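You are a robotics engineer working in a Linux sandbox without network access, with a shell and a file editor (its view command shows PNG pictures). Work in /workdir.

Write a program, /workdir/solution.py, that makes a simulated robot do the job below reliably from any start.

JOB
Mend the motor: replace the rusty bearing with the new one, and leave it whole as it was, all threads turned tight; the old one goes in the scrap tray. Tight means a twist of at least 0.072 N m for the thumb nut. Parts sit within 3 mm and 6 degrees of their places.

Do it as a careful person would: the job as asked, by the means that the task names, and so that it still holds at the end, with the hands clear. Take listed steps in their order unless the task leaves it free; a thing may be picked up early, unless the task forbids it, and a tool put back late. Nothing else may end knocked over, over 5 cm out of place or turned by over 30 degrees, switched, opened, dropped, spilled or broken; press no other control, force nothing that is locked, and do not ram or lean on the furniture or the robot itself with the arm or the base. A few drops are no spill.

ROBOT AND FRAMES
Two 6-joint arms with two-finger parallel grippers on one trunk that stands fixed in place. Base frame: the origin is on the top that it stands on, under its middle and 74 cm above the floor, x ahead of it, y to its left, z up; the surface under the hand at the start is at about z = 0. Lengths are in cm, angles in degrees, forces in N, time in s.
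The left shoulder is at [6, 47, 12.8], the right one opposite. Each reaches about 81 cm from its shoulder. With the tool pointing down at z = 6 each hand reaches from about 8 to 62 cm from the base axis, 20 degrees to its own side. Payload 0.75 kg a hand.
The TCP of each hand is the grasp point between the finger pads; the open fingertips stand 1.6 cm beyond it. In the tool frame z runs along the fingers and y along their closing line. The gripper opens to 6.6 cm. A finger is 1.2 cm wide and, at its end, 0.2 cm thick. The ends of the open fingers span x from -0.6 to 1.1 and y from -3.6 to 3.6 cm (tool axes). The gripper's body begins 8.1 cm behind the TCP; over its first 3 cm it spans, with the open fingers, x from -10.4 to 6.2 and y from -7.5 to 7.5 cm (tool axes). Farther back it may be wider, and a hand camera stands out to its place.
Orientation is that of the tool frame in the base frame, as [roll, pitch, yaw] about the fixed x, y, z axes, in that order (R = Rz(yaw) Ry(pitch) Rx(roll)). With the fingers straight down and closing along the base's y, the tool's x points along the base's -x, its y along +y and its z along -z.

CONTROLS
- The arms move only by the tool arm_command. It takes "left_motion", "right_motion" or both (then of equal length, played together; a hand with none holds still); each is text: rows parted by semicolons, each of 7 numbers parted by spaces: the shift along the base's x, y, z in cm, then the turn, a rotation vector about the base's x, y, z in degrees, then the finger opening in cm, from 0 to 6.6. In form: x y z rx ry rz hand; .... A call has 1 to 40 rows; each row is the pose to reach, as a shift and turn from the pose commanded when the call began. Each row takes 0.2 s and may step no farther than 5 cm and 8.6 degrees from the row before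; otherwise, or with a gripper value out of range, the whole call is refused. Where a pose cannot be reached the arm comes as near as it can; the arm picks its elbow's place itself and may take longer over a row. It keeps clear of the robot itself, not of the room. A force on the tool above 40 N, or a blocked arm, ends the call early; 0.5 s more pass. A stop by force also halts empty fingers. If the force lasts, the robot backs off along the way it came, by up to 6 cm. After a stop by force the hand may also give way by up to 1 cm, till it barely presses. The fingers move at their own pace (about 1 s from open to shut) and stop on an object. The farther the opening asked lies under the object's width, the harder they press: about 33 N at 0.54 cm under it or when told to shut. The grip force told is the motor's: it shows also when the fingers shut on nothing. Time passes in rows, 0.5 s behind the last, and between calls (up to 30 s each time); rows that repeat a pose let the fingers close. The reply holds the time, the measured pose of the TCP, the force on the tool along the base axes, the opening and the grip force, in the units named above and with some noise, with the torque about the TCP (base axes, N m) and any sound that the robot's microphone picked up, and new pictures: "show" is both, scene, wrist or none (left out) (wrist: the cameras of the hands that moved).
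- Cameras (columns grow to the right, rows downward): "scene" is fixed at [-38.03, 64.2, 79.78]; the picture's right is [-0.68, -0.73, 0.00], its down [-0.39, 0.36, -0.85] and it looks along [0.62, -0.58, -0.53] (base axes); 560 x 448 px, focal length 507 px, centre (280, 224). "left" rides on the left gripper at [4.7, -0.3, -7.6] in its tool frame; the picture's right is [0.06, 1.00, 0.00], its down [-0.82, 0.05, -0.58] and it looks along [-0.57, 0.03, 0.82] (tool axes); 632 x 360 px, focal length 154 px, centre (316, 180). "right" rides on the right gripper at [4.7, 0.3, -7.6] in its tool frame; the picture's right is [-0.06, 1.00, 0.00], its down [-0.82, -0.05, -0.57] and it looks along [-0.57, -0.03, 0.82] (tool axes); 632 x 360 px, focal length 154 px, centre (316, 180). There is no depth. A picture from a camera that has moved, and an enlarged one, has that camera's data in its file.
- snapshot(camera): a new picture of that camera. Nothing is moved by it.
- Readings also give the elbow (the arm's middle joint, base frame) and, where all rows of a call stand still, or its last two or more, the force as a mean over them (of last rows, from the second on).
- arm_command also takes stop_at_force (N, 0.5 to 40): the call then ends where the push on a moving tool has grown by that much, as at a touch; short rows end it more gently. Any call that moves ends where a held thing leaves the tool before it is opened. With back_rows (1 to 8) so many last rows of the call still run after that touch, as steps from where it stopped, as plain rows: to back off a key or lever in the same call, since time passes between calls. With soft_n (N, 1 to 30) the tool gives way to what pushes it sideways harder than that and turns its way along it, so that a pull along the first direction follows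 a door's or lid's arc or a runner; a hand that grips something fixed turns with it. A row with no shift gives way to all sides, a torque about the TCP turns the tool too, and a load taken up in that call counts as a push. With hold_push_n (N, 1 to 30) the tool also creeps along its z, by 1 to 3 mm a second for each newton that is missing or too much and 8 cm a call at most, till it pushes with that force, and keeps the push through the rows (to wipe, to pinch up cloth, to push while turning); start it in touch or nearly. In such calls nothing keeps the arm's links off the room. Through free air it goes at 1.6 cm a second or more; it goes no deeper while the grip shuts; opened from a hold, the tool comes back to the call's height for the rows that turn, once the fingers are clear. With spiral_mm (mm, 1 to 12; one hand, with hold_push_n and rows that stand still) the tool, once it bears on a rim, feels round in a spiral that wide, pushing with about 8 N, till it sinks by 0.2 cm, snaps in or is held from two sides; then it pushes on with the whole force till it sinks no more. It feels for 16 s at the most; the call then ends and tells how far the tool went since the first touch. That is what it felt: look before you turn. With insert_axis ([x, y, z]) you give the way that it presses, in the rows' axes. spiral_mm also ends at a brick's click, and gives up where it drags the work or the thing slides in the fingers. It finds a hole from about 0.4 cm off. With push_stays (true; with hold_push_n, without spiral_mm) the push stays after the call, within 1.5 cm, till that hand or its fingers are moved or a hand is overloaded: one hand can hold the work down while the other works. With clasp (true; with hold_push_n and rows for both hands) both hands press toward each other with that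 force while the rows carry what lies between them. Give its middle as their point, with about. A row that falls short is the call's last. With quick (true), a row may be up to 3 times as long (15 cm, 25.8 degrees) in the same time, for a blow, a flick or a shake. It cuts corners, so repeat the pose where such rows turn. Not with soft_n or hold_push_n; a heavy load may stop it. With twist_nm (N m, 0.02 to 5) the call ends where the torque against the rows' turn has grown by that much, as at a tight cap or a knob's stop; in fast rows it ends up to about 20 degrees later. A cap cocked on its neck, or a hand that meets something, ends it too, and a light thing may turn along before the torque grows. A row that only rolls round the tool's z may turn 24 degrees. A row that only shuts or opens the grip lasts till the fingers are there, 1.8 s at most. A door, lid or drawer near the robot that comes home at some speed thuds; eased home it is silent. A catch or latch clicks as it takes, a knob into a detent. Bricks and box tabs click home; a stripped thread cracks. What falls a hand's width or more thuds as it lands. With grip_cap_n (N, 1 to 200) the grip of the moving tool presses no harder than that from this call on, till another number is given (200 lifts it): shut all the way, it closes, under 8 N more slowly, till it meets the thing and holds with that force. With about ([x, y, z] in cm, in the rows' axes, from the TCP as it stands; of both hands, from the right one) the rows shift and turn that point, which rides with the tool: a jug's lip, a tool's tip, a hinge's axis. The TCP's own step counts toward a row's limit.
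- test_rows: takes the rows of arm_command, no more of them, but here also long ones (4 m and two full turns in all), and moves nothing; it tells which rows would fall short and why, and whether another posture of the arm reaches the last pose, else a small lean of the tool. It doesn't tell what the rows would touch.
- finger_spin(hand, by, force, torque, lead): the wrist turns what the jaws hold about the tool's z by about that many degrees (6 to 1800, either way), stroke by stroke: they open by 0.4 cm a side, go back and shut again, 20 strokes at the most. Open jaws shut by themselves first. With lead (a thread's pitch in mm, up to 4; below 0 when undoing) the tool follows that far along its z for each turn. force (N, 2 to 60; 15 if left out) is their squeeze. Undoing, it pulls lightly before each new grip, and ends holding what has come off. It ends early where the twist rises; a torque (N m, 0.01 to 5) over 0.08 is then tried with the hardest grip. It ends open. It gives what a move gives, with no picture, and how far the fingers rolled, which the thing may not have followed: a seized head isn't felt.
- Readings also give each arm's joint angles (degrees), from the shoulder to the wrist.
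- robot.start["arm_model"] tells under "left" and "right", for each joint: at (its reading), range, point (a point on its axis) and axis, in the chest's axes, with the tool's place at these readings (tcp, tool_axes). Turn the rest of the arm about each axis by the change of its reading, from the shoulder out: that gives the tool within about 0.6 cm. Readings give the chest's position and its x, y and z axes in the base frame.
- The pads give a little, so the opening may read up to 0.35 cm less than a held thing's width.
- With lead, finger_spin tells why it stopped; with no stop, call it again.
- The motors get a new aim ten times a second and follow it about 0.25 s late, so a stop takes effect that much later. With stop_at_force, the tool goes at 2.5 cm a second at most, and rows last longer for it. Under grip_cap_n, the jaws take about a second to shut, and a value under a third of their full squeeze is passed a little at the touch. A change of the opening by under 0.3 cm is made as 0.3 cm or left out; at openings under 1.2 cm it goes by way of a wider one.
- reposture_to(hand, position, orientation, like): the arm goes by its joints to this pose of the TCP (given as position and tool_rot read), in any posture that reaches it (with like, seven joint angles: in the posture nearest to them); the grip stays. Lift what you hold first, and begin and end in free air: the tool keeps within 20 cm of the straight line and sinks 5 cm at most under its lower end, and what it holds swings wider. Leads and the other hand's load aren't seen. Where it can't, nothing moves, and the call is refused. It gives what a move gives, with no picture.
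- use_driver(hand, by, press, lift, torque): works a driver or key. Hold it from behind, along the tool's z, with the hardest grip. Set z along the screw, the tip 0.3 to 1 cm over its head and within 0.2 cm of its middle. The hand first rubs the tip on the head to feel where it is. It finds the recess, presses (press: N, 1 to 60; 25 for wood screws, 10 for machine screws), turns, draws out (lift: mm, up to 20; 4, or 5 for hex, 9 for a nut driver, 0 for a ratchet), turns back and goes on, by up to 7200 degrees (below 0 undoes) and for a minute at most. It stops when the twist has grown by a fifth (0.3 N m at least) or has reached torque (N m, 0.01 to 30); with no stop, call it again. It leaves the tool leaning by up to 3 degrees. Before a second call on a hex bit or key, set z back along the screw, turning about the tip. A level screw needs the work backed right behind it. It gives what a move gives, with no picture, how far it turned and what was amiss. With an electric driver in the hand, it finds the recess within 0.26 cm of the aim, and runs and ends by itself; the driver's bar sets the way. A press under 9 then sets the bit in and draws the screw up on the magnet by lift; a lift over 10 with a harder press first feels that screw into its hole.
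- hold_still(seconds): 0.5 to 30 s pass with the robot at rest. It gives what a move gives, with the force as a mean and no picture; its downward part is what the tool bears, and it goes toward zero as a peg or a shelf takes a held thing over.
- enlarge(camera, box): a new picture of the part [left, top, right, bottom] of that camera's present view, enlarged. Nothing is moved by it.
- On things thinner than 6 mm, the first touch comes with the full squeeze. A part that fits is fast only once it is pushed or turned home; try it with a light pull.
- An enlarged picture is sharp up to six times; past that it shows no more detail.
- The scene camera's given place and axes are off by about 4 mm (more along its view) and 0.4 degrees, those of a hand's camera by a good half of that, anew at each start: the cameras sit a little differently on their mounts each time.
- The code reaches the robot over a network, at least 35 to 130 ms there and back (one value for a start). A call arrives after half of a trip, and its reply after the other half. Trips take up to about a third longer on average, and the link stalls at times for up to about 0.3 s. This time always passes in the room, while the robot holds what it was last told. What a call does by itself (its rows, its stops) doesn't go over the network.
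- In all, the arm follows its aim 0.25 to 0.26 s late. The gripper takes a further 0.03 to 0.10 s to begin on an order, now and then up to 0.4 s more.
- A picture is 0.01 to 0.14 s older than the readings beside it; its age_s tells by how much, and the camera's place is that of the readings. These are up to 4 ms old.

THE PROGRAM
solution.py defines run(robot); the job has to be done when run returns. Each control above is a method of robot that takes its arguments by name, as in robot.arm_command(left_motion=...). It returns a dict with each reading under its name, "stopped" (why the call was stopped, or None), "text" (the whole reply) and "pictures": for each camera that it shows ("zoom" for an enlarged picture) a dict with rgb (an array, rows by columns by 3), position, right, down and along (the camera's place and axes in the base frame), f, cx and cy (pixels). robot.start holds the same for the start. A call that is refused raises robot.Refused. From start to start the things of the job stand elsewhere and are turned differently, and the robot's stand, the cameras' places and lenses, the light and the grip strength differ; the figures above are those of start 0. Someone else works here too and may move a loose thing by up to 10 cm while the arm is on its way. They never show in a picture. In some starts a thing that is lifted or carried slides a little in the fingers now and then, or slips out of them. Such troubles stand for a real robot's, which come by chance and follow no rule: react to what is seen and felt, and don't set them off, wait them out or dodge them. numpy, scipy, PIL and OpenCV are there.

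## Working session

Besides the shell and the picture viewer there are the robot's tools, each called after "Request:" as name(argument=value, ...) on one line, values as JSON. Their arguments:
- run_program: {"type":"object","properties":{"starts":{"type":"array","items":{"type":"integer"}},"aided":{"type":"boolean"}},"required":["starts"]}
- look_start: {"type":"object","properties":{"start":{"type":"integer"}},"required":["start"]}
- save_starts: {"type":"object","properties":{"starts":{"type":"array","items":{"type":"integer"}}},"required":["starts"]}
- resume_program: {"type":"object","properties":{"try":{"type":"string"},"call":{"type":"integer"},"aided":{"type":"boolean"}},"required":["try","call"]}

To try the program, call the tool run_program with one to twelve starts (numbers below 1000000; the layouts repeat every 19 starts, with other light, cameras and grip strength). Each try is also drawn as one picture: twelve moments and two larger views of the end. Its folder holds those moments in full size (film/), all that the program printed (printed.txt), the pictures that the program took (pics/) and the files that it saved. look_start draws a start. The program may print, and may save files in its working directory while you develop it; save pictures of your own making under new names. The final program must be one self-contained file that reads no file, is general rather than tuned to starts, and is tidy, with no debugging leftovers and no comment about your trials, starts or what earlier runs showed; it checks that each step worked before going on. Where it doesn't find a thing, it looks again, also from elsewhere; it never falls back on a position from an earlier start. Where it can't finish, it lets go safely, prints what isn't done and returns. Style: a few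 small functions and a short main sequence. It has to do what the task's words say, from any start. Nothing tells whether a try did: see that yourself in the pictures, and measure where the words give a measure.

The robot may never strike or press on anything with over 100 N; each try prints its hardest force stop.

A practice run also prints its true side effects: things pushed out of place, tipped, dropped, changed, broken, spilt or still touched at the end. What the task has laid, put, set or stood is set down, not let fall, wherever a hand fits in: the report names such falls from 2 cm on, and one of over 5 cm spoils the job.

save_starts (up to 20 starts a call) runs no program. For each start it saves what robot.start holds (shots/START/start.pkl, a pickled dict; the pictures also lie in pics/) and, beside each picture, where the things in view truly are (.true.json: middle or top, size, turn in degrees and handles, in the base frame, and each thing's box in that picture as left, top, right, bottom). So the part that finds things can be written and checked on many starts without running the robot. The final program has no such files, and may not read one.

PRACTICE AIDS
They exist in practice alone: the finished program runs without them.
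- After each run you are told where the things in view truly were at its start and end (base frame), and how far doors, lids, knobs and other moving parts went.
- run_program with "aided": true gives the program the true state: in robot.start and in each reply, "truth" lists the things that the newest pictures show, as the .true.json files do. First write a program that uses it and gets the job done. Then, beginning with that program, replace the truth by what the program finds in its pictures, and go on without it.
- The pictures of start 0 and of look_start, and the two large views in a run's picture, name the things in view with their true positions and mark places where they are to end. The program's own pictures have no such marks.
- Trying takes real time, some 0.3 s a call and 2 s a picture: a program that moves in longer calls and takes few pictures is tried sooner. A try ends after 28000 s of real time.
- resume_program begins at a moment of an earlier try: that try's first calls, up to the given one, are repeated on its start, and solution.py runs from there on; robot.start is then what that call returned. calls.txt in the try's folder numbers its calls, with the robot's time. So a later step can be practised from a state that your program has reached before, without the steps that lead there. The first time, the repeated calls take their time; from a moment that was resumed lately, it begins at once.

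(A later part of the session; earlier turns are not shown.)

Request:
run_program(starts=[1,2,4,5,6,10,11,12,13,15,18,9], aided=true)

```text
start 1: the program ran to its end; ended at 106 s after 85 calls; force stops 0; side effects: none; picture: runs/028_start1/film.png
truly, at the start (base frame, cm): new bearing middle [26.3, -12.2, 0.8], turned -168.0 degrees; fan wheel middle [30.0, 4.0, 14.8], turned -90.0 degrees; thumb nut middle [27.3, -0.7, 12.5], turned -90.0 degrees; fan cowl middle [30.0, 4.0, 14.3], turned -90.0 degrees; scrap tray top [37.4, -21.8, 0.4], turned -65.0 degrees; scrap tray middle [37.4, -21.8, 1.4], turned -65.0 degrees; leaflet middle [53.3, 12.6, 13.3], turned -88.0 degrees
truly, at the end (base frame, cm): new bearing middle [26.3, -12.2, 0.8], turned -168.0 degrees; fan wheel middle [30.0, 4.0, 14.8], turned -90.0 degrees; thumb nut middle [35.4, 4.0, 12.5], turned -90.0 degrees; thumb nut middle [27.3, 8.7, 12.5], turned -90.0 degrees; fan cowl middle [30.0, 4.0, 14.3], turned -90.0 degrees; scrap tray top [37.4, -21.8, 0.4], turned -65.0 degrees; scrap tray middle [37.4, -21.8, 1.4], turned -65.0 degrees; leaflet middle [53.3, 12.6, 13.3], turned -88.0 degrees
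  42   46.0 motor [32.8   4.55 -0.46] [ 1.42 -3.44  3.29] 0.82
  44   48.3 motor [28.93  3.65 -0.01] [-0.16  0.04  1.72] 0.87
  46   52.0 motor [28.91  2.84 -0.05] [-0.04 -0.29 -2.2 ] 0.95
  48   54.5 motor [28.87  2.92  0.03] [ 0.08 -0.15 -1.57] 0.93
  48   54.5 solve [28.75  3.12  0.  ] -1.35 [array([-0.02, -0.22, -0.56, -3.7 ,  1.38,  3.4 ]), array([0., 0., 0., 0., 0., 0.])] [0.58 0.73 0.58 0.59]
  54   64.3 motor [30.3   3.35 -0.57] [-0.71  0.36 -0.45] 0.95
  56   66.8 motor [29.79  3.87  0.03] [-0.05  0.09  0.32] 0.93
  58   70.5 motor [30.48  3.91 -0.12] [-0.14 -0.15  0.36] 0.91
  60   73.2 motor [30.29  4.18 -0.2 ] [-0.09  0.04  0.33] 0.89
  60   73.2 solve [30.19  4.17  0.  ] 0.46 [array([ 2.01, -0.59, -0.03, -3.65,  1.3 ,  3.51]), array([ 0.3 ,  0.22, -0.58,  0.04, -0.56, -0.44])] [0.72 0.73 0.78 0.71 0.66 0.99 0.97 0.64]
  60   73.2 cpu 6.70808747 [array([0.06, 0.19, 0.23]), array([-0.25,  0.02,  0.16])]
  85  105.7 done

start 2: the program ran to its end; ended at 108 s after 86 calls; force stops 0; side effects: none; picture: runs/028_start2/film.png
truly, at the start (base frame, cm): new bearing middle [4.1, -19.2, 0.8], turned 98.0 degrees; fan wheel middle [25.0, 4.0, 14.8], turned -90.0 degrees; thumb nut middle [22.3, 8.7, 12.5], turned -90.0 degrees; fan cowl middle [25.0, 4.0, 14.3], turned -90.0 degrees; scrap tray top [31.2, -19.5, 0.4], turned 88.0 degrees; scrap tray middle [31.2, -19.5, 1.4], turned 88.0 degrees; leaflet middle [50.7, 0.4, 13.3], turned -96.0 degrees
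truly, at the end (base frame, cm): new bearing middle [4.1, -19.2, 0.8], turned 98.0 degrees; fan wheel middle [25.0, 4.0, 14.8], turned -90.0 degrees; thumb nut middle [30.4, 4.0, 12.5], turned -90.0 degrees; fan cowl middle [25.0, 4.0, 14.3], turned -90.0 degrees; scrap tray top [31.2, -19.5, 0.4], turned 88.0 degrees; scrap tray middle [31.2, -19.5, 1.4], turned 88.0 degrees
  43   47.2 motor [25.63  3.07 -0.09] [-1.04 -0.84  1.64] 0.83
  45   49.6 motor [24.6   4.29  0.05] [ 0.01 -0.14  0.91] 0.87
  47   53.2 motor [24.59  3.44 -0.02] [-0.1   0.09 -0.43] 0.94
  49   55.9 motor [24.73  3.31  0.07] [-0.05  0.01 -0.19] 0.91
  49   55.9 solve [24.61  3.63  0.  ] -0.11 [array([-0.  ,  0.5 , -1.05, -0.33,  1.68,  1.71]), array([0., 0., 0., 0., 0., 0.])] [0.41 0.64 0.55 0.64]
  55   65.8 motor [24.31  3.52 -0.73] [-0.6   1.33 -0.34] 0.91
  57   68.2 motor [24.93  3.85  0.15] [ 0.18 -0.07  0.34] 0.96
  59   72.1 motor [25.33  3.82 -0.16] [-0.37 -0.02  0.51] 0.94
  61   74.7 motor [25.44  3.99 -0.04] [-0.09 -0.13  0.38] 0.90
  61   74.7 solve [25.04  4.01  0.  ] 0.46 [array([ 0.65,  0.22, -0.67, -0.32,  1.61,  1.75]), array([ 0.67, -0.1 , -0.5 , -1.35, -0.49, -0.58])] [0.44 0.68 0.66 0.61 0.61 0.74 0.84 0.66]
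  61   74.7 cpu 6.0497784039999996 [array([ 0.49,  0.27, -0.22]), array([-0.  , -0.01,  0.34])]
  86  107.8 done

start 4: the program crashed; ended at 78 s after 68 calls; force stops 0; side effects: none; picture: runs/028_start4/film.png
truly, at the start (base frame, cm): new bearing middle [10.6, -2.0, 0.8], turned -22.0 degrees; fan wheel middle [30.0, -1.0, 14.8], turned -90.0 degrees; fan cowl middle [30.0, -1.0, 14.3], turned -90.0 degrees; scrap tray top [29.6, -19.4, 0.4], turned -111.0 degrees; scrap tray middle [29.6, -19.4, 1.4], turned -111.0 degrees; leaflet middle [56.8, -8.4, 13.3], turned -86.0 degrees
truly, at the end (base frame, cm): new bearing middle [10.6, -2.0, 0.8], turned -22.0 degrees; fan wheel middle [30.0, -1.0, 14.8], turned -90.0 degrees; fan cowl middle [30.0, -1.0, 14.3], turned -90.0 degrees; scrap tray top [29.6, -19.4, 0.4], turned -111.0 degrees; scrap tray middle [29.6, -19.4, 1.4], turned -111.0 degrees; leaflet middle [56.8, -8.4, 13.3], turned -86.0 degrees
  42   46.7 motor [33.49  1.92 -1.74] [ 6.44 -2.77 -3.22] 0.56
  44   49.0 motor [34.72  0.91 -1.41] [ 4.33 -3.06 -0.7 ] 0.62
  46   52.8 motor [32.75  2.29 -2.08] [ 3.34 -2.98 -1.37] 0.58
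  48   55.3 motor [31.44  1.53 -1.61] [ 5.73 -0.03 -2.2 ] 0.58
  50   57.3 motor [34.15  1.04 -1.36] [ 6.86 -1.37 -1.6 ] 0.53
  52   59.3 motor [31.7   2.49 -1.28] [ 2.08 -0.24 -3.21] 0.43
  54   61.1 motor [32.74  1.7  -2.18] [ 6.32 -0.15 -1.57] 0.64
  56   63.2 motor [33.24  1.88 -1.29] [-3.24 -9.97 -1.73] 0.52
  58   65.7 motor [26.22  2.46 -1.94] [ -6.37  -1.85 -12.79] 0.26
  60   69.4 motor [30.91  2.81 -1.04] [-7.61 -2.08 -3.53] 0.44
  62   72.0 motor [31.71  1.41 -0.64] [-5.98 -6.53 -3.53] 0.52
  64   73.9 motor [30.34  1.5   0.82] [-5.9  -6.68 -2.53] 0.32
  66   76.0 motor [32.65  2.36 -1.95] [-0.67 -3.96 -4.23] 0.55
  68   77.7 motor [32.74  1.7  -0.98] [-2.81 -9.33 -2.65] 0.46
Traceback (most recent call last):
  File "solution.py", line 677, in run
    b=Bench(robot); t=_time.process_time(); b.calibrate(); say('cpu',_time.process_time()-t,[(a.mount@a.given_mount.inverse()).p for a in b.arms])
                                            ~~~~~~~~~~~^^
  File "solution.py", line 623, in calibrate
    raise Trouble('the motor was not found')
<run_path>.Trouble: the motor was not found

start 5: the program ran to its end; ended at 112 s after 85 calls; force stops 0; side effects: none; picture: runs/028_start5/film.png
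truly, at the start (base frame, cm): new bearing middle [20.4, -3.3, 0.8], turned 157.0 degrees; fan wheel middle [35.0, 4.0, 14.8], turned -90.0 degrees; fan cowl middle [35.0, 4.0, 14.3], turned -90.0 degrees; scrap tray top [28.6, -24.4, 0.4], turned -117.0 degrees; scrap tray middle [28.6, -24.4, 1.4], turned -117.0 degrees; leaflet middle [60.8, 12.3, 13.3], turned -94.0 degrees
truly, at the end (base frame, cm): new bearing middle [20.4, -3.3, 0.8], turned 157.0 degrees; fan wheel middle [35.0, 4.0, 14.8], turned -90.0 degrees; thumb nut middle [40.4, 4.0, 12.5], turned -90.0 degrees; thumb nut middle [32.3, 8.7, 12.5], turned -90.0 degrees; fan cowl middle [35.0, 4.0, 14.3], turned -90.0 degrees; scrap tray top [28.6, -24.4, 0.4], turned -117.0 degrees; scrap tray middle [28.6, -24.4, 1.4], turned -117.0 degrees; leaflet middle [60.8, 12.3, 13.3], turned -94.0 degrees
  42   48.8 motor [34.86  4.97 -0.55] [0.87 0.81 1.46] 0.95
  44   51.5 motor [35.52  4.74  0.02] [ 0.13 -0.02  1.6 ] 0.95
  46   55.1 motor [35.49  3.67  0.01] [-0.41  0.09 -0.62] 0.93
  48   57.8 motor [35.78  3.67  0.03] [-0.09 -0.08 -0.26] 0.93
  48   57.8 solve [35.62  3.97  0.  ] 0.04 [array([-0.02,  0.41, -0.93,  0.4 , -0.84,  1.3 ]), array([0., 0., 0., 0., 0., 0.])] [0.53 0.62 0.74 0.62]
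  54   67.6 motor [34.22  4.26 -0.44] [-0.05  0.51  0.32] 0.83
  56   70.1 motor [34.99  3.57  0.03] [0.13 0.23 0.74] 0.93
  58   74.0 motor [35.45  3.64 -0.08] [-0.14  0.1  -0.01] 0.94
  60   76.8 motor [35.41  3.94 -0.1 ] [-0.07  0.08 -0.16] 0.90
  60   76.8 solve [35.44  3.96  0.  ] -0.27 [array([-0.19,  0.26, -0.69,  0.42, -0.88,  1.36]), array([-0.16,  0.35, -0.89, -0.61,  0.06,  1.38])] [0.6  0.58 0.82 0.61 1.27 0.67 0.52 0.31]
  60   76.8 cpu 6.394099796 [array([-0.24,  0.24,  0.4 ]), array([-0.1 , -0.19, -0.11])]
  85  112.0 done

start 6: the program ran to its end; ended at 101 s after 85 calls; force stops 0; side effects: none; picture: runs/028_start6/film.png
truly, at the start (base frame, cm): new bearing middle [44.2, -11.0, 0.8], turned -172.0 degrees; fan wheel middle [35.0, -1.0, 14.8], turned -90.0 degrees; fan cowl middle [35.0, -1.0, 14.3], turned -90.0 degrees; scrap tray top [33.0, -25.4, 0.4], turned 60.0 degrees; scrap tray middle [33.0, -25.4, 1.4], turned 60.0 degrees; leaflet middle [61.5, 0.2, 13.3], turned -89.0 degrees
truly, at the end (base frame, cm): new bearing middle [44.2, -11.0, 0.8], turned -172.0 degrees; fan wheel middle [35.0, -1.0, 14.8], turned -90.0 degrees; thumb nut middle [40.4, -1.0, 12.5], turned -90.0 degrees; fan cowl middle [35.0, -1.0, 14.3], turned -90.0 degrees; scrap tray top [33.0, -25.4, 0.4], turned 60.0 degrees; scrap tray middle [33.0, -25.4, 1.4], turned 60.0 degrees
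  41   41.6 motor [35.69 -2.8   0.6 ] [-2.32 -1.    0.77] 0.95
  43   43.9 motor [34.67 -0.63  0.17] [-0.22 -0.16  0.96] 0.94
  45   47.6 motor [34.72 -0.81 -0.24] [ 0.43 -0.12  0.63] 0.94
  47   50.1 motor [34.38 -0.97 -0.02] [-0.03  0.19  0.8 ] 0.92
  47   50.1 solve [34.33 -1.01  0.  ] 0.11 [array([ 0.06,  0.2 , -0.35, -0.05,  2.6 ,  1.09]), array([0., 0., 0., 0., 0., 0.])] [0.68 0.92 0.67 0.53]
  53   59.9 motor [34.5   0.65 -0.16] [1.55 0.2  1.25] 0.91
  55   62.3 motor [34.57 -0.79  0.08] [ 0.23 -0.31 -0.26] 0.95
  57   66.0 motor [34.76 -1.02 -0.05] [-0.25 -0.23  0.13] 0.92
  59   68.6 motor [34.08 -0.88 -0.02] [-0.06  2.56  0.21] 0.62
  61   70.5 motor [34.71 -0.69  0.1 ] [ 0.14 -0.05  0.28] 0.90
  61   70.5 solve [34.58 -0.94  0.  ] 0.43 [array([ 0.33,  0.33, -0.57, -0.06,  2.67,  1.07]), array([ 0.12,  0.1 , -0.93, -1.01,  2.11,  0.09])] [0.7  0.86 0.72 0.55 0.64 0.41 0.72 0.48]
  61   70.5 cpu 6.022136726 [array([-0.14,  0.14, -0.01]), array([0.02, 0.06, 0.33])]
  85  101.1 done

start 10: the program ran to its end; ended at 101 s after 84 calls; force stops 0; side effects: none; picture: runs/028_start10/film.png
truly, at the start (base frame, cm): new bearing middle [26.0, -15.6, 0.8], turned 176.0 degrees; fan wheel middle [30.0, -1.0, 14.8], turned -90.0 degrees; fan cowl middle [30.0, -1.0, 14.3], turned -90.0 degrees; scrap tray top [15.6, -12.7, 0.4], turned -96.0 degrees; scrap tray middle [15.6, -12.7, 1.4], turned -96.0 degrees; leaflet middle [54.4, 4.2, 13.3], turned -84.0 degrees
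truly, at the end (base frame, cm): new bearing middle [26.0, -15.6, 0.8], turned 176.0 degrees; fan wheel middle [30.0, -1.0, 14.8], turned -90.0 degrees; thumb nut middle [35.4, -1.0, 12.5], turned -90.0 degrees; thumb nut middle [27.3, 3.7, 12.5], turned -90.0 degrees; fan cowl middle [30.0, -1.0, 14.3], turned -90.0 degrees; scrap tray top [15.6, -12.7, 0.4], turned -96.0 degrees
  41   41.9 motor [31.89 -3.14  0.32] [-2.22 -2.5   2.84] 0.81
  43   44.2 motor [29.02 -0.39 -0.  ] [-0.05 -0.11  3.59] 0.86
  45   47.9 motor [28.71 -1.51 -0.07] [-0.13 -0.27 -0.32] 0.94
  47   50.5 motor [28.78 -1.76  0.03] [ 0.03 -0.22 -0.43] 0.88
  47   50.5 solve [28.58 -1.48  0.  ] -0.56 [array([-0.01,  0.02, -0.7 , -1.35,  3.71,  3.54]), array([0., 0., 0., 0., 0., 0.])] [0.81 0.81 0.8  0.79]
  53   60.2 motor [29.21  0.13 -0.12] [0.95 0.05 3.17] 0.90
  55   63.0 motor [29.2  -1.02  0.05] [0.15 0.21 0.79] 0.93
  57   66.7 motor [29.87 -0.94 -0.11] [-0.08 -0.15  0.63] 0.91
  59   69.3 motor [29.75 -0.6  -0.12] [0.04 0.04 0.5 ] 0.91
  59   69.3 solve [29.61 -0.76  0.  ] 0.54 [array([ 1.29, -0.29, -0.23, -1.28,  3.65,  3.62]), array([ 0.58,  0.43, -0.8 , -0.49,  1.04,  3.32])] [0.71 0.88 0.98 0.93 0.6  1.06 0.8  0.73]
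  59   69.3 cpu 6.000728327 [array([-0.01,  0.19, -0.22]), array([-0.34,  0.09,  0.13])]
  84  101.1 done

start 11: the program ran to its end; ended at 110 s after 88 calls; force stops 0; side effects: none; picture: runs/028_start11/film.png
truly, at the start (base frame, cm): new bearing middle [23.8, -13.4, 0.8], turned -116.0 degrees; fan wheel middle [25.0, 4.0, 14.8], turned -90.0 degrees; thumb nut middle [22.3, 8.7, 12.5], turned -90.0 degrees; thumb nut middle [22.3, -0.7, 12.5], turned -90.0 degrees; fan cowl middle [25.0, 4.0, 14.3], turned -90.0 degrees; scrap tray top [-0.2, -16.7, 0.4], turned 13.0 degrees; leaflet middle [48.5, 3.0, 13.3], turned -84.0 degrees; scrap tray middle [-0.2, -16.7, 1.4], turned 13.0 degrees
truly, at the end (base frame, cm): new bearing middle [23.8, -13.4, 0.8], turned -116.0 degrees; fan wheel middle [25.0, 4.0, 14.8], turned -90.0 degrees; thumb nut middle [30.4, 4.0, 12.5], turned -90.0 degrees; fan cowl middle [25.0, 4.0, 14.3], turned -90.0 degrees; scrap tray top [-0.2, -16.7, 0.4], turned 13.0 degrees
  43   47.8 motor [22.7   3.01 -1.66] [1.39 3.53 0.02] 0.45
  45   50.1 motor [22.75  3.69 -0.67] [-1.13  3.6   0.26] 0.87
  47   53.9 motor [25.91  4.84 -0.08] [-0.01 -0.14  1.54] 0.84
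  49   56.4 motor [26.13  4.45  0.1 ] [-0.02 -0.    1.03] 0.90
  51   58.5 motor [26.01  4.66 -0.08] [-0.07  0.07  1.02] 0.82
  51   58.5 solve [26.01  4.71  0.  ] 1.12 [array([-0.  ,  0.34, -0.47,  3.88,  0.52,  0.22]), array([0., 0., 0., 0., 0., 0.])] [0.42 0.52 0.34 0.22]
  56   66.6 motor [26.17  4.16 -0.08] [-1.01  1.11 -0.26] 0.47
  58   69.0 motor [27.1   4.18 -0.68] [-0.57 -3.   -1.28] 0.97
  60   72.8 motor [24.88  3.8   0.1 ] [-0.16  0.07 -0.68] 0.90
  62   75.5 motor [24.87  4.47 -0.03] [ 0.13  0.03 -0.33] 0.94
  64   77.8 motor [25.03  4.51 -0.04] [ 0.17  0.07 -0.19] 0.94
  64   77.8 solve [25.02  4.27  0.  ] -0.21 [array([-1.33,  0.33, -0.45,  3.88,  0.51,  0.23]), array([-1.27,  0.43, -0.96,  3.15,  1.55, -1.11])] [0.42 0.52 0.34 0.22 0.64 0.58 0.43 0.53]
  64   77.8 cpu 6.691977281 [array([-0.24,  0.37,  0.21]), array([-0.4 ,  0.15,  0.41])]
  88  109.6 done

start 12: the program ran to its end; ended at 103 s after 83 calls; force stops 0; side effects: none; picture: runs/028_start12/film.png
truly, at the start (base frame, cm): new bearing middle [39.6, -17.8, 0.8], turned 56.0 degrees; fan wheel middle [35.0, -1.0, 14.8], turned -90.0 degrees; fan cowl middle [35.0, -1.0, 14.3], turned -90.0 degrees; scrap tray top [15.9, -10.9, 0.4], turned 104.0 degrees; scrap tray middle [15.9, -10.9, 1.4], turned 104.0 degrees; leaflet middle [58.5, 3.2, 13.3], turned -88.0 degrees
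truly, at the end (base frame, cm): new bearing middle [39.6, -17.8, 0.8], turned 56.0 degrees; fan wheel middle [35.0, -1.0, 14.8], turned -90.0 degrees; thumb nut middle [40.4, -1.0, 12.5], turned -90.0 degrees; thumb nut middle [32.3, 3.7, 12.5], turned -90.0 degrees; fan cowl middle [35.0, -1.0, 14.3], turned -90.0 degrees; scrap tray top [15.9, -10.9, 0.4], turned 104.0 degrees
  40   42.1 motor [36.43 -3.82  0.86] [-3.2  -2.6   2.49] 0.94
  42   44.5 motor [33.7  -0.06 -0.12] [0.25 0.11 2.96] 0.92
  44   48.2 motor [33.59 -1.59 -0.03] [-0.26 -0.21 -1.39] 0.94
  46   50.7 motor [33.67 -1.28 -0.15] [ 0.15 -0.32 -0.7 ] 0.91
  46   50.7 solve [33.63 -1.25  0.  ] -0.21 [array([-0.06,  0.82, -1.79, -0.08,  5.04,  2.62]), array([0., 0., 0., 0., 0., 0.])] [0.8  1.29 0.68 0.85]
  52   60.6 motor [34.46 -1.5  -0.76] [-0.75  0.92 -0.61] 0.87
  54   63.2 motor [34.28 -0.78  0.17] [0.36 0.16 1.65] 0.93
  56   67.1 motor [34.77 -0.72 -0.14] [-0.27  0.13  1.31] 0.94
  58   69.8 motor [34.91 -0.47  0.02] [-0.02 -0.02  1.09] 0.89
  58   69.8 solve [34.61 -0.57  0.  ] 0.93 [array([ 1.16,  0.58, -1.39, -0.06,  4.88,  2.65]), array([ 1.23, -0.2 , -0.24, -0.85, -0.83,  0.23])] [0.78 1.29 0.73 0.93 1.09 0.74 0.64 0.53]
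  58   69.8 cpu 6.031135852 [array([0.08, 0.15, 0.21]), array([ 0.1 , -0.08, -0.24])]
  83  102.5 done

start 13: the program ran to its end; ended at 113 s after 86 calls; force stops 0; side effects: none; picture: runs/028_start13/film.png
truly, at the start (base frame, cm): new bearing middle [17.5, -2.3, 0.8], turned 57.0 degrees; fan wheel middle [35.0, 4.0, 14.8], turned -90.0 degrees; fan cowl middle [35.0, 4.0, 14.3], turned -90.0 degrees; scrap tray top [39.5, -14.5, 0.4], turned 36.0 degrees; scrap tray middle [39.5, -14.5, 1.4], turned 36.0 degrees; leaflet middle [62.2, 6.3, 13.3], turned -88.0 degrees
truly, at the end (base frame, cm): new bearing middle [17.5, -2.3, 0.8], turned 57.0 degrees; fan wheel middle [35.0, 4.0, 14.8], turned -90.0 degrees; thumb nut middle [40.4, 4.0, 12.5], turned -90.0 degrees; thumb nut middle [32.3, 8.7, 12.5], turned -90.0 degrees; fan cowl middle [35.0, 4.0, 14.3], turned -90.0 degrees; scrap tray top [39.5, -14.5, 0.4], turned 36.0 degrees; scrap tray middle [39.5, -14.5, 1.4], turned 36.0 degrees
  43   49.8 motor [32.95  3.83 -0.48] [-0.62  2.94 -1.87] 0.96
  45   52.3 motor [35.83  4.01  0.04] [-0.28 -0.04 -1.72] 0.90
  47   56.2 motor [36.02  4.64 -0.09] [ 0.08 -0.08  1.05] 0.85
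  49   58.8 motor [36.12  4.52  0.1 ] [-0.08  0.11  1.1 ] 0.91
  49   58.8 solve [35.99  4.77  0.  ] 1.02 [array([ 0.01, -0.08, -0.12,  2.9 , -0.87, -1.78]), array([0., 0., 0., 0., 0., 0.])] [0.45 0.48 0.5  0.41]
  55   68.8 motor [34.06  4.86 -0.25] [ 1.37  1.69 -0.27] 0.87
  57   71.2 motor [34.9   4.15  0.04] [ 0.07 -0.07 -0.24] 0.93
  59   75.2 motor [35.22  4.03 -0.04] [-0.08 -0.1  -0.04] 0.96
  61   77.9 motor [35.27  4.17 -0.05] [-0.02  0.    0.1 ] 0.92
  61   77.9 solve [35.21  4.19  0.  ] -0.01 [array([-1.06, -0.02, -0.22,  2.89, -0.85, -1.8 ]), array([ 0.82,  1.2 , -2.4 , -2.27,  1.46, -0.19])] [0.45 0.47 0.48 0.45 0.54 0.22 0.43 0.25]
  61   77.9 cpu 6.180402709 [array([-0.22,  0.19,  0.23]), array([-0.03,  0.23,  0.12])]
  86  112.6 done

start 15: the program ran to its end; ended at 104 s after 84 calls; force stops 0; side effects: none; picture: runs/028_start15/film.png
truly, at the start (base frame, cm): new bearing middle [42.6, -17.3, 0.8], turned -76.0 degrees; fan wheel middle [35.0, -6.0, 14.8], turned -90.0 degrees; thumb nut middle [32.3, -1.3, 12.5], turned -90.0 degrees; fan cowl middle [35.0, -6.0, 14.3], turned -90.0 degrees; scrap tray top [13.5, -9.1, 0.4], turned -15.0 degrees; scrap tray middle [13.5, -9.1, 1.4], turned -15.0 degrees; leaflet middle [59.4, -4.8, 13.3], turned -97.0 degrees
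truly, at the end (base frame, cm): new bearing middle [42.6, -17.3, 0.8], turned -76.0 degrees; fan wheel middle [35.0, -6.0, 14.8], turned -90.0 degrees; thumb nut middle [32.3, -1.3, 12.5], turned -90.0 degrees; fan cowl middle [35.0, -6.0, 14.3], turned -90.0 degrees; scrap tray top [13.5, -9.1, 0.4], turned -15.0 degrees
  41   43.2 motor [34.1  -6.69 -0.39] [-0.37  0.66 -2.07] 0.92
  43   45.7 motor [34.98 -6.24  0.07] [ 0.17 -0.15 -1.71] 0.88
  45   49.5 motor [35.21 -6.54 -0.07] [-0.19 -0.13 -0.81] 0.89
  47   52.0 motor [35.43 -6.25 -0.07] [-0.02 -0.08  0.03] 0.83
  47   52.0 solve [35.44 -6.15  0.  ] 0.22 [array([-0.03,  1.08, -2.24,  0.78,  1.17, -1.85]), array([0., 0., 0., 0., 0., 0.])] [0.5  0.56 0.37 0.26]
  53   61.8 motor [32.96 -3.87  0.03] [2.53 1.84 2.09] 0.92
  55   64.6 motor [35.02 -6.43  0.07] [ 0.42 -0.14  0.03] 0.92
  57   68.4 motor [35.   -6.6  -0.07] [-0.27  0.06 -0.25] 0.94
  59   71.1 motor [35.24 -6.45  0.08] [-0.02 -0.12 -0.42] 0.91
  59   71.1 solve [34.86 -6.45  0.  ] -0.42 [array([-0.64,  1.03, -2.15,  0.78,  1.14, -1.84]), array([ 0.75, -0.1 , -0.22, -3.49,  1.38,  2.25])] [0.48 0.57 0.39 0.27 0.65 0.64 0.71 0.5 ]
  59   71.1 cpu 5.962446916999999 [array([-0.16,  0.42,  0.41]), array([ 0.15, -0.06, -0.14])]
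  84  103.5 done

start 18: the program ran to its end; ended at 104 s after 85 calls; force stops 0; side effects: none; picture: runs/028_start18/film.png
truly, at the start (base frame, cm): new bearing middle [22.5, 16.2, 0.8], turned 100.0 degrees; fan wheel middle [30.0, 4.0, 14.8], turned -90.0 degrees; fan cowl middle [30.0, 4.0, 14.3], turned -90.0 degrees; scrap tray top [28.7, -33.4, 0.4], turned -79.0 degrees; scrap tray middle [28.7, -33.4, 1.4], turned -79.0 degrees; leaflet middle [54.8, 7.8, 13.3], turned -94.0 degrees
truly, at the end (base frame, cm): new bearing middle [22.5, 16.2, 0.8], turned 100.0 degrees; fan wheel middle [30.0, 4.0, 14.8], turned -90.0 degrees; thumb nut middle [35.4, 4.0, 12.5], turned -90.0 degrees; fan cowl middle [30.0, 4.0, 14.3], turned -90.0 degrees; scrap tray top [28.7, -33.4, 0.4], turned -79.0 degrees; scrap tray middle [28.7, -33.4, 1.4], turned -79.0 degrees; leaflet middle [54.8, 7.8, 13.3], turned -94.0 degrees
  42   44.6 motor [30.91  4.69 -0.48] [ 1.48 -1.29 -2.46] 0.86
  44   46.9 motor [30.12  3.8   0.07] [ 0.03 -0.2  -0.48] 0.88
  46   50.6 motor [30.06  3.23 -0.15] [-0.07 -0.39 -1.  ] 0.95
  48   53.2 motor [29.86  3.25  0.07] [-0.05 -0.09 -0.65] 0.86
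  48   53.2 solve [29.66  3.51  0.  ] -0.99 [array([ 0.  , -0.13, -0.21, -2.23, -0.24, -1.22]), array([0., 0., 0., 0., 0., 0.])] [1.15 0.53 0.68 0.72]
  54   62.5 motor [30.04  5.47  0.49] [ 2.07  0.07 -1.22] 0.96
  56   64.9 motor [29.73  3.61 -0.11] [-0.19 -0.02 -0.68] 0.96
  58   68.6 motor [29.98  3.62  0.1 ] [ 0.16  0.06 -0.89] 0.96
  60   71.1 motor [29.5   3.98 -0.12] [-0.05  0.3  -0.76] 0.90
  60   71.1 solve [29.96  3.83  0.  ] -0.62 [array([ 0.46, -0.33,  0.07, -2.2 , -0.28, -1.2 ]), array([-0.21,  0.28, -0.25, -0.66,  1.72, -1.  ])] [1.12 0.61 0.69 0.76 0.58 0.73 1.09 0.61]
  60   71.1 cpu 6.033559980000001 [array([ 0.03,  0.26, -0.02]), array([ 0.1 ,  0.1 , -0.13])]
  85  104.0 done

start 9: the program ran to its end; ended at 107 s after 86 calls; force stops 0; side effects: none; picture: runs/028_start9/film.png
truly, at the start (base frame, cm): new bearing middle [38.1, -12.7, 0.8], turned 127.0 degrees; fan wheel middle [30.0, 4.0, 14.8], turned -90.0 degrees; thumb nut middle [27.3, -0.7, 12.5], turned -90.0 degrees; fan cowl middle [30.0, 4.0, 14.3], turned -90.0 degrees; scrap tray top [35.7, -26.6, 0.4], turned -107.0 degrees; leaflet middle [50.9, 13.8, 13.3], turned -87.0 degrees; scrap tray middle [35.7, -26.6, 1.4], turned -107.0 degrees
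truly, at the end (base frame, cm): new bearing middle [38.1, -12.7, 0.8], turned 127.0 degrees; fan wheel middle [30.0, 4.0, 14.8], turned -90.0 degrees; thumb nut middle [35.4, 4.0, 12.5], turned -90.0 degrees; thumb nut middle [27.3, 8.7, 12.5], turned -90.0 degrees; fan cowl middle [30.0, 4.0, 14.3], turned -90.0 degrees; scrap tray top [35.7, -26.6, 0.4], turned -107.0 degrees; scrap tray middle [35.7, -26.6, 1.4], turned -107.0 degrees; leaflet middle [50.9, 13.8, 13.3], turned -87.0 degrees
  43   47.0 motor [30.15  3.73 -0.39] [-0.08  0.06 -0.29] 0.88
  45   49.3 motor [30.34  4.29 -0.02] [-0.02 -0.26  1.14] 0.88
  47   52.8 motor [30.23  3.61 -0.05] [-0.13 -0.21 -0.32] 0.92
  49   55.3 motor [30.19  3.65  0.05] [-0.04 -0.09 -0.03] 0.89
  49   55.3 solve [30.08  3.86  0.  ] -0.03 [array([-0.02,  0.16, -0.89,  0.02,  0.81,  0.26]), array([0., 0., 0., 0., 0., 0.])] [0.68 0.6  0.45 0.48]
  55   64.8 motor [29.56  2.75 -0.79] [-0.86  2.17 -1.94] 0.87
  57   67.1 motor [30.16  4.   -0.05] [-0.05 -0.05  0.07] 0.93
  59   70.9 motor [30.4   3.83 -0.02] [-0.06  0.07  0.12] 0.91
  61   73.5 motor [30.32  4.16 -0.07] [0.04 0.07 0.35] 0.88
  61   73.5 solve [30.42  4.11  0.  ] 0.41 [array([ 0.47,  0.08, -0.78,  0.03,  0.79,  0.28]), array([ 0.7 ,  0.32, -0.79, -1.47, -1.4 , -2.26])] [0.66 0.6  0.48 0.5  0.55 0.69 0.63 0.3 ]
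  61   73.5 cpu 6.019396251 [array([-0.06,  0.17,  0.43]), array([ 0.11,  0.01, -0.15])]
  86  106.5 done
```

```bash
cd /workdir; ls; ls src dev; cat src/1_geometry.py src/2_vision.py
```

```text
dev
pics
runs
shots
solution.py
src
start0
dev:
__pycache__
arm1.py
arm2.py
build.py
cal1.py
cal2.py
cal3.py
cal4.py
cal5.py
cam.py
core.py
fit0.py
g1.py
g2.py
geo.py
hooks.py
kin.py
lib0.py
mont.py
old.py
pl.py
see.py
stiff.py
t1.py
tips.py

src:
1_geometry.py
2_vision.py
3_shapes.py
4_arm.py
5_bench.py
"""Replaces the rusty bearing of the motor and puts the motor together again.

Lengths are in cm, angles in degrees, forces in N. The parts are found by fitting their outlines to the
pictures of the hand cameras; the same fit, on the whole motor, calibrates the arms.
"""
import cv2
import numpy as np
from scipy.ndimage import distance_transform_edt, maximum_filter
from scipy.optimize import least_squares
from scipy.spatial.transform import Rotation

X, Y, Z = np.eye(3)
norm = np.linalg.norm


class Trouble(Exception):
    """A step did not work."""


# ---------------------------------------------------------------- geometry

def rotation(vector):
    return Rotation.from_rotvec(vector, degrees=True).as_matrix()


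def rotvec(R):
    return Rotation.from_matrix(R).as_rotvec(degrees=True)


def unit(v):
    return v / norm(v, axis=-1, keepdims=True)


def heading(v):
    return np.degrees(np.arctan2(v[1], v[0]))


def circle(radius, z, count):
    a = np.linspace(0, 2 * np.pi, count, endpoint=False)
    return np.c_[radius * np.cos(a), radius * np.sin(a), np.full(count, z)]


def pointing_down(yaw, lean=0):
    """The tool with its camera looking along yaw and its fingers leaning that way."""
    return rotation(yaw * Z) @ rotation((180 - lean) * Y)


class Pose:
    def __init__(self, p=(0, 0, 0), R=np.eye(3)):
        self.p, self.R = np.array(p, float), R

    def __call__(self, points):
        return np.asarray(points) @ self.R.T + self.p

    def __matmul__(self, other):
        return Pose(self(other.p), self.R @ other.R)

    def inverse(self):
        return Pose(-self.p @ self.R, self.R.T)

    def moved(self, shift=0, turn=(0, 0, 0)):
        return Pose(self.p + shift, rotation(turn) @ self.R)

    def tilt(self):
        return np.degrees(np.arccos(np.clip(self.R[2, 2], -1, 1)))

    def upright(self, z=None):
        return Pose([*self.p[:2], self.p[2] if z is None else z], rotation(heading(self.R[:, 0]) * Z))


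# ---------------------------------------------------------------- vision

class Shape:
    """The look of a thing, with its origin at the middle of its foot.

    rounds: cylinders (radius, bottom, top); boxes: (x from, x to, half width, bottom, top, turn about z);
    rings: further circles (x, y, radius, height); lines: further edges (from, to);
    bulk: cylinders (x, y, radius, bottom, top) that hide edges but show none;
    paint: circles (colour, radius, height) on which that colour shows; symmetry: its period about z, 0 if round.
    """

    def __init__(self, rounds=(), boxes=(), rings=(), lines=(), bulk=(), paint=(), symmetry=0):
        self.rounds, self.boxes, self.paint, self.symmetry = rounds, boxes, list(paint), symmetry
        self.rings = [*rings, *[(0, 0, r, z) for r, *ends in rounds for z in ends]]
        self.solids = [*bulk, *[(0, 0, *each) for each in rounds]]
        self.lines = [np.array(each, float) for each in lines]
        for x0, x1, y, *ends, turn in boxes:
            for z in ends:
                corners = np.array([(x0, -y, z), (x1, -y, z), (x1, y, z), (x0, y, z)]) @ rotation(turn * Z).T
                self.lines += [corners[[k - 1, k]] for k in range(4)]
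        rims = np.vstack([*self.lines, *[circle(r, z, 8) + (x, y, 0) for x, y, r, z in self.rings]])
        self.radius, self.height = norm(rims[:, :2], axis=1).max(), rims[:, 2].max()

    def outline(self, eye, gap):
        """Points on the edges that show from the eye, and the edges' directions there."""
        points, tangents, lines = [], [], list(self.lines)
        for x, y, r, z in self.rings:
            ring = circle(1, 0, max(12, int(2 * np.pi * r / gap)))
            points.append(r * ring + (x, y, z))
            tangents.append(np.cross(Z, ring))
        for r, bottom, top in self.rounds:
            if norm(eye[:2]) > 1.3 * r:
                for side in (-1, 1):
                    flank = r * rotation((heading(eye) + side * np.degrees(np.arccos(r / norm(eye[:2])))) * Z) @ X
                    lines.append([flank + bottom * Z, flank + top * Z])
        for a, b in lines:
            count = max(1, int(norm(b - a) / gap))
            points.append(a + (b - a) * (np.arange(count)[:, None] + .5) / count)
            tangents.append(np.tile(unit(b - a), (count, 1)))
        points, tangents = np.vstack(points), np.vstack(tangents)
        seen = ~self.hides(points, eye)
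        return points[seen], tangents[seen]

    def hides(self, points, eye):
        ray, hidden, skin = eye - points + 1e-9, np.zeros(len(points), bool), .01
        for x, y, r, bottom, top in self.solids:
            span = np.sort(np.clip(([bottom + skin, top - skin] - points[:, 2:]) / ray[:, 2:], 0, 1))
            flat = points[:, :2] - (x, y)
            nearest = np.clip(-(flat * ray[:, :2]).sum(1) / (ray[:, :2] ** 2).sum(1), *span.T)
            hidden |= (span[:, 0] < span[:, 1]) & (norm(flat + nearest[:, None] * ray[:, :2], axis=1) < r - skin)
        for x0, x1, y, bottom, top, turn in self.boxes:
            R = rotation(turn * Z)
            walls = np.array([[(x0 + skin, skin - y, bottom + skin)], [(x1 - skin, y - skin, top - skin)]])
            enter, leave = np.sort((walls - points @ R) / (ray @ R), axis=0)
            hidden |= np.maximum(enter.max(1), 0) < np.minimum(leave.min(1), 1)
        return hidden


def colour_masks(rgb):
    hue, sat, val = cv2.cvtColor(cv2.blur(rgb, (2, 2)).astype(np.float32) / 255, cv2.COLOR_RGB2HSV).transpose(2, 0, 1)
    table = (hue > 68) & (hue < 165) & (sat > .12) & (val > .2)
    if table.any():
        table &= (sat > .6 * np.median(sat[table])) & (val > .5 * np.median(val[table]))
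    masks = dict(table=table, thing=~table, red=((hue > 335) | (hue < 22)) & (sat > .3),
                 gold=(hue > 26) & (hue < 60) & (sat > .55), pale=(sat < .42) & (val > .25) & ~table,
                 dark=(sat < .45) & (val < .55) & ~table)
    return {name: mask.astype(np.float32) for name, mask in masks.items()}


def camera_pose(picture):
    return Pose(picture['position'], np.array([picture['right'], picture['down'], picture['along']]).T)


class View:
    """A picture taken from a known pose; hulls are point sets whose convex hulls block the sight."""

    def __init__(self, picture, camera, hulls=()):
        self.rgb, self.camera, self.f = picture['rgb'], camera, picture['f']
        self.centre = np.array([picture['cx'], picture['cy']]) - .5
        self.colours = colour_masks(self.rgb)
        self.image = cv2.GaussianBlur(16 * np.sqrt(self.rgb.astype(np.float32) + 6), (0, 0), .8)
        blocked = np.zeros(self.rgb.shape[:2], np.uint8)
        for hull in hulls:
            cv2.fillConvexPoly(blocked, cv2.convexHull(self.project(hull).astype(np.int32)), 1)
        self.free = 1 - cv2.dilate(blocked, np.ones((7, 7), np.uint8)).astype(np.float32)
        gx, gy = cv2.Sobel(self.image, -1, 1, 0) / 8, cv2.Sobel(self.image, -1, 0, 1) / 8
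        directions = np.dstack([(gx * gx - gy * gy).sum(2), 2 * (gx * gy).sum(2)])
        self.grain = cv2.GaussianBlur(directions * (self.free / ((gx * gx + gy * gy).sum(2) + 12))[..., None], (0, 0), 2)

    def project(self, points):
        local = (points - self.camera.p) @ self.camera.R
        return self.centre + self.f * local[..., :2] / np.maximum(local[..., 2:], .1)

    def pixel_size(self, point):
        return max((point - self.camera.p) @ self.camera.R[:, 2], 1) / self.f

    def edges(self, shape, pose, pixels_apart):
        """Outline points of the shape, their pixels and the outline's normals in the picture."""
        points, tangents = shape.outline(pose.inverse()(self.camera.p), pixels_apart * self.pixel_size(pose.p))
        pixels = self.project(pose(points))
        along = self.project(pose(points + 1e-3 * tangents)) - pixels
        keep = norm(along, axis=1) > .4 * np.median(norm(along, axis=1))
        return points[keep], pixels[keep], unit(along[keep])[:, ::-1] * (1, -1)

    def painted(self, paint, pose, shifts=np.zeros((1, 3))):
        """For each shift of the pose, how well the least fitting circle of paint shows its colour."""
        shares = [np.ones(len(shifts))]
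        for colour, radius, z in paint:
            pixels = self.project(pose(circle(radius, z, 12)) + shifts[:, None])
            free = sample(self.free, pixels)
            shares.append((sample(self.colours[colour], pixels) * free).sum(1) / np.maximum(free.sum(1), 3))
        return np.min(shares, axis=0)


def sample(image, pixels):
    rows = np.array_split(pixels.astype(np.float32), len(pixels) // 30000 + 1)
    return np.concatenate([cv2.remap(image, part[..., 0], part[..., 1], cv2.INTER_LINEAR) for part in rows])


def search(view, shape, pose, span, depths=(0,), turns=(0,), paint=(), avoid=()):
    """Slides the shape level by up to span; gives the pose that fits the picture best, and its score."""
    step = max(2.5 * view.pixel_size(pose.p), span / 150)
    ticks = np.arange(-(span // step), span // step + 1) * step
    grid = np.stack(np.meshgrid(ticks, ticks, [0]), -1).reshape(-1, 3)
    grid = grid[norm(grid, axis=1) <= span]
    for place in avoid:
        grid = grid[norm((pose.p + grid - place)[:, :2], axis=1) > shape.radius]
    best = pose, 0
    for depth in depths if len(grid) else ():
        start = pose.moved(depth * unit(pose.p - view.camera.p))
        colour = view.painted([*shape.paint, *paint], start, grid)
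        likely = np.argsort(-colour, kind='stable')[:5000]
        for turn in turns:
            trial = start.moved(turn=turn * Z)
            points, _, n = view.edges(shape, trial.moved(grid[likely[0]] if span > 15 else 0), 8)
            grain = sample(view.grain, view.project(trial(points) + grid[likely, None]))
            score = (grain * np.c_[n[:, 0] ** 2 - n[:, 1] ** 2, 2 * n[:, 0] * n[:, 1]]).sum(2).mean(1)
            score *= .2 + .8 * colour[likely]
            if score.max() > best[1]:
                best = trial.moved(grid[likely[score.argmax()]]), score.max()
    return best


def nearest_edges(view, pixels, normals, reach):
    """Along each normal: the distance to the likeliest edge, its weight, and whether the sight is free."""
    steps = np.arange(-reach - 1, reach + 1.1, .5)
    line = pixels[:, None] + normals[:, None] * steps[:, None]
    profile = sum(sample(view.image, line + k * normals[:, None, ::-1] * (1, -1)) for k in (-1.2, 0, 1.2)) / 3
    slope, steps = norm(profile[:, 2:] - profile[:, :-2], axis=2), steps[2:-2]
    a, b, c = slope[:, :-2], slope[:, 1:-1], slope[:, 2:]
    peak = (b >= a) & (b > c)
    pick = np.arange(len(pixels)), (np.sqrt(b) * peak * np.exp(-(steps / reach) ** 2)).argmax(1)
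    distance = steps[pick[1]] + np.clip(.25 * (a - c)[pick] / np.minimum((a - 2 * b + c)[pick], -1e-6), -.5, .5)
    free = sample(view.free, line[:, [0, -1]]).min(1) > .99
    return distance, free * peak[pick] * np.clip(b[pick] / 8, 0, 1) ** 2, free


def refine(view, shape, pose, slack, reaches=(8, 6, 4, 3, 2, 2)):
    """Pulls the outline onto the picture's edges; slack is how freely it shifts along and turns about each axis.

    Gives the pose and the share of the outline that lies on edges.
    """
    def posed(x):
        return pose.moved(x[:3], x[3:])

    x, prior = np.zeros(6), np.diag(1 / np.square(slack))
    for reach in reaches:
        points, pixels, normals = view.edges(shape, posed(x), 4)
        distance, weight, free = nearest_edges(view, pixels, normals, reach)
        J = np.stack([((view.project(posed(x + d)(points)) - pixels) * normals).sum(1) / 1e-3
                      for d in 1e-3 * np.eye(6)], 1)
        change = np.zeros(6)
        for _ in range(6):
            w = weight / (1 + (3 * (distance - J @ change) / reach) ** 2) ** 2 / 4
            change = np.linalg.solve(J.T @ (J * w[:, None]) + prior, J.T @ (w * distance) - prior @ x)
        x = x + change
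    fitting = (abs(distance - J @ change) < 1) & (weight > .1)
    return posed(x), fitting.sum() / max(free.sum(), .4 * len(points))
```

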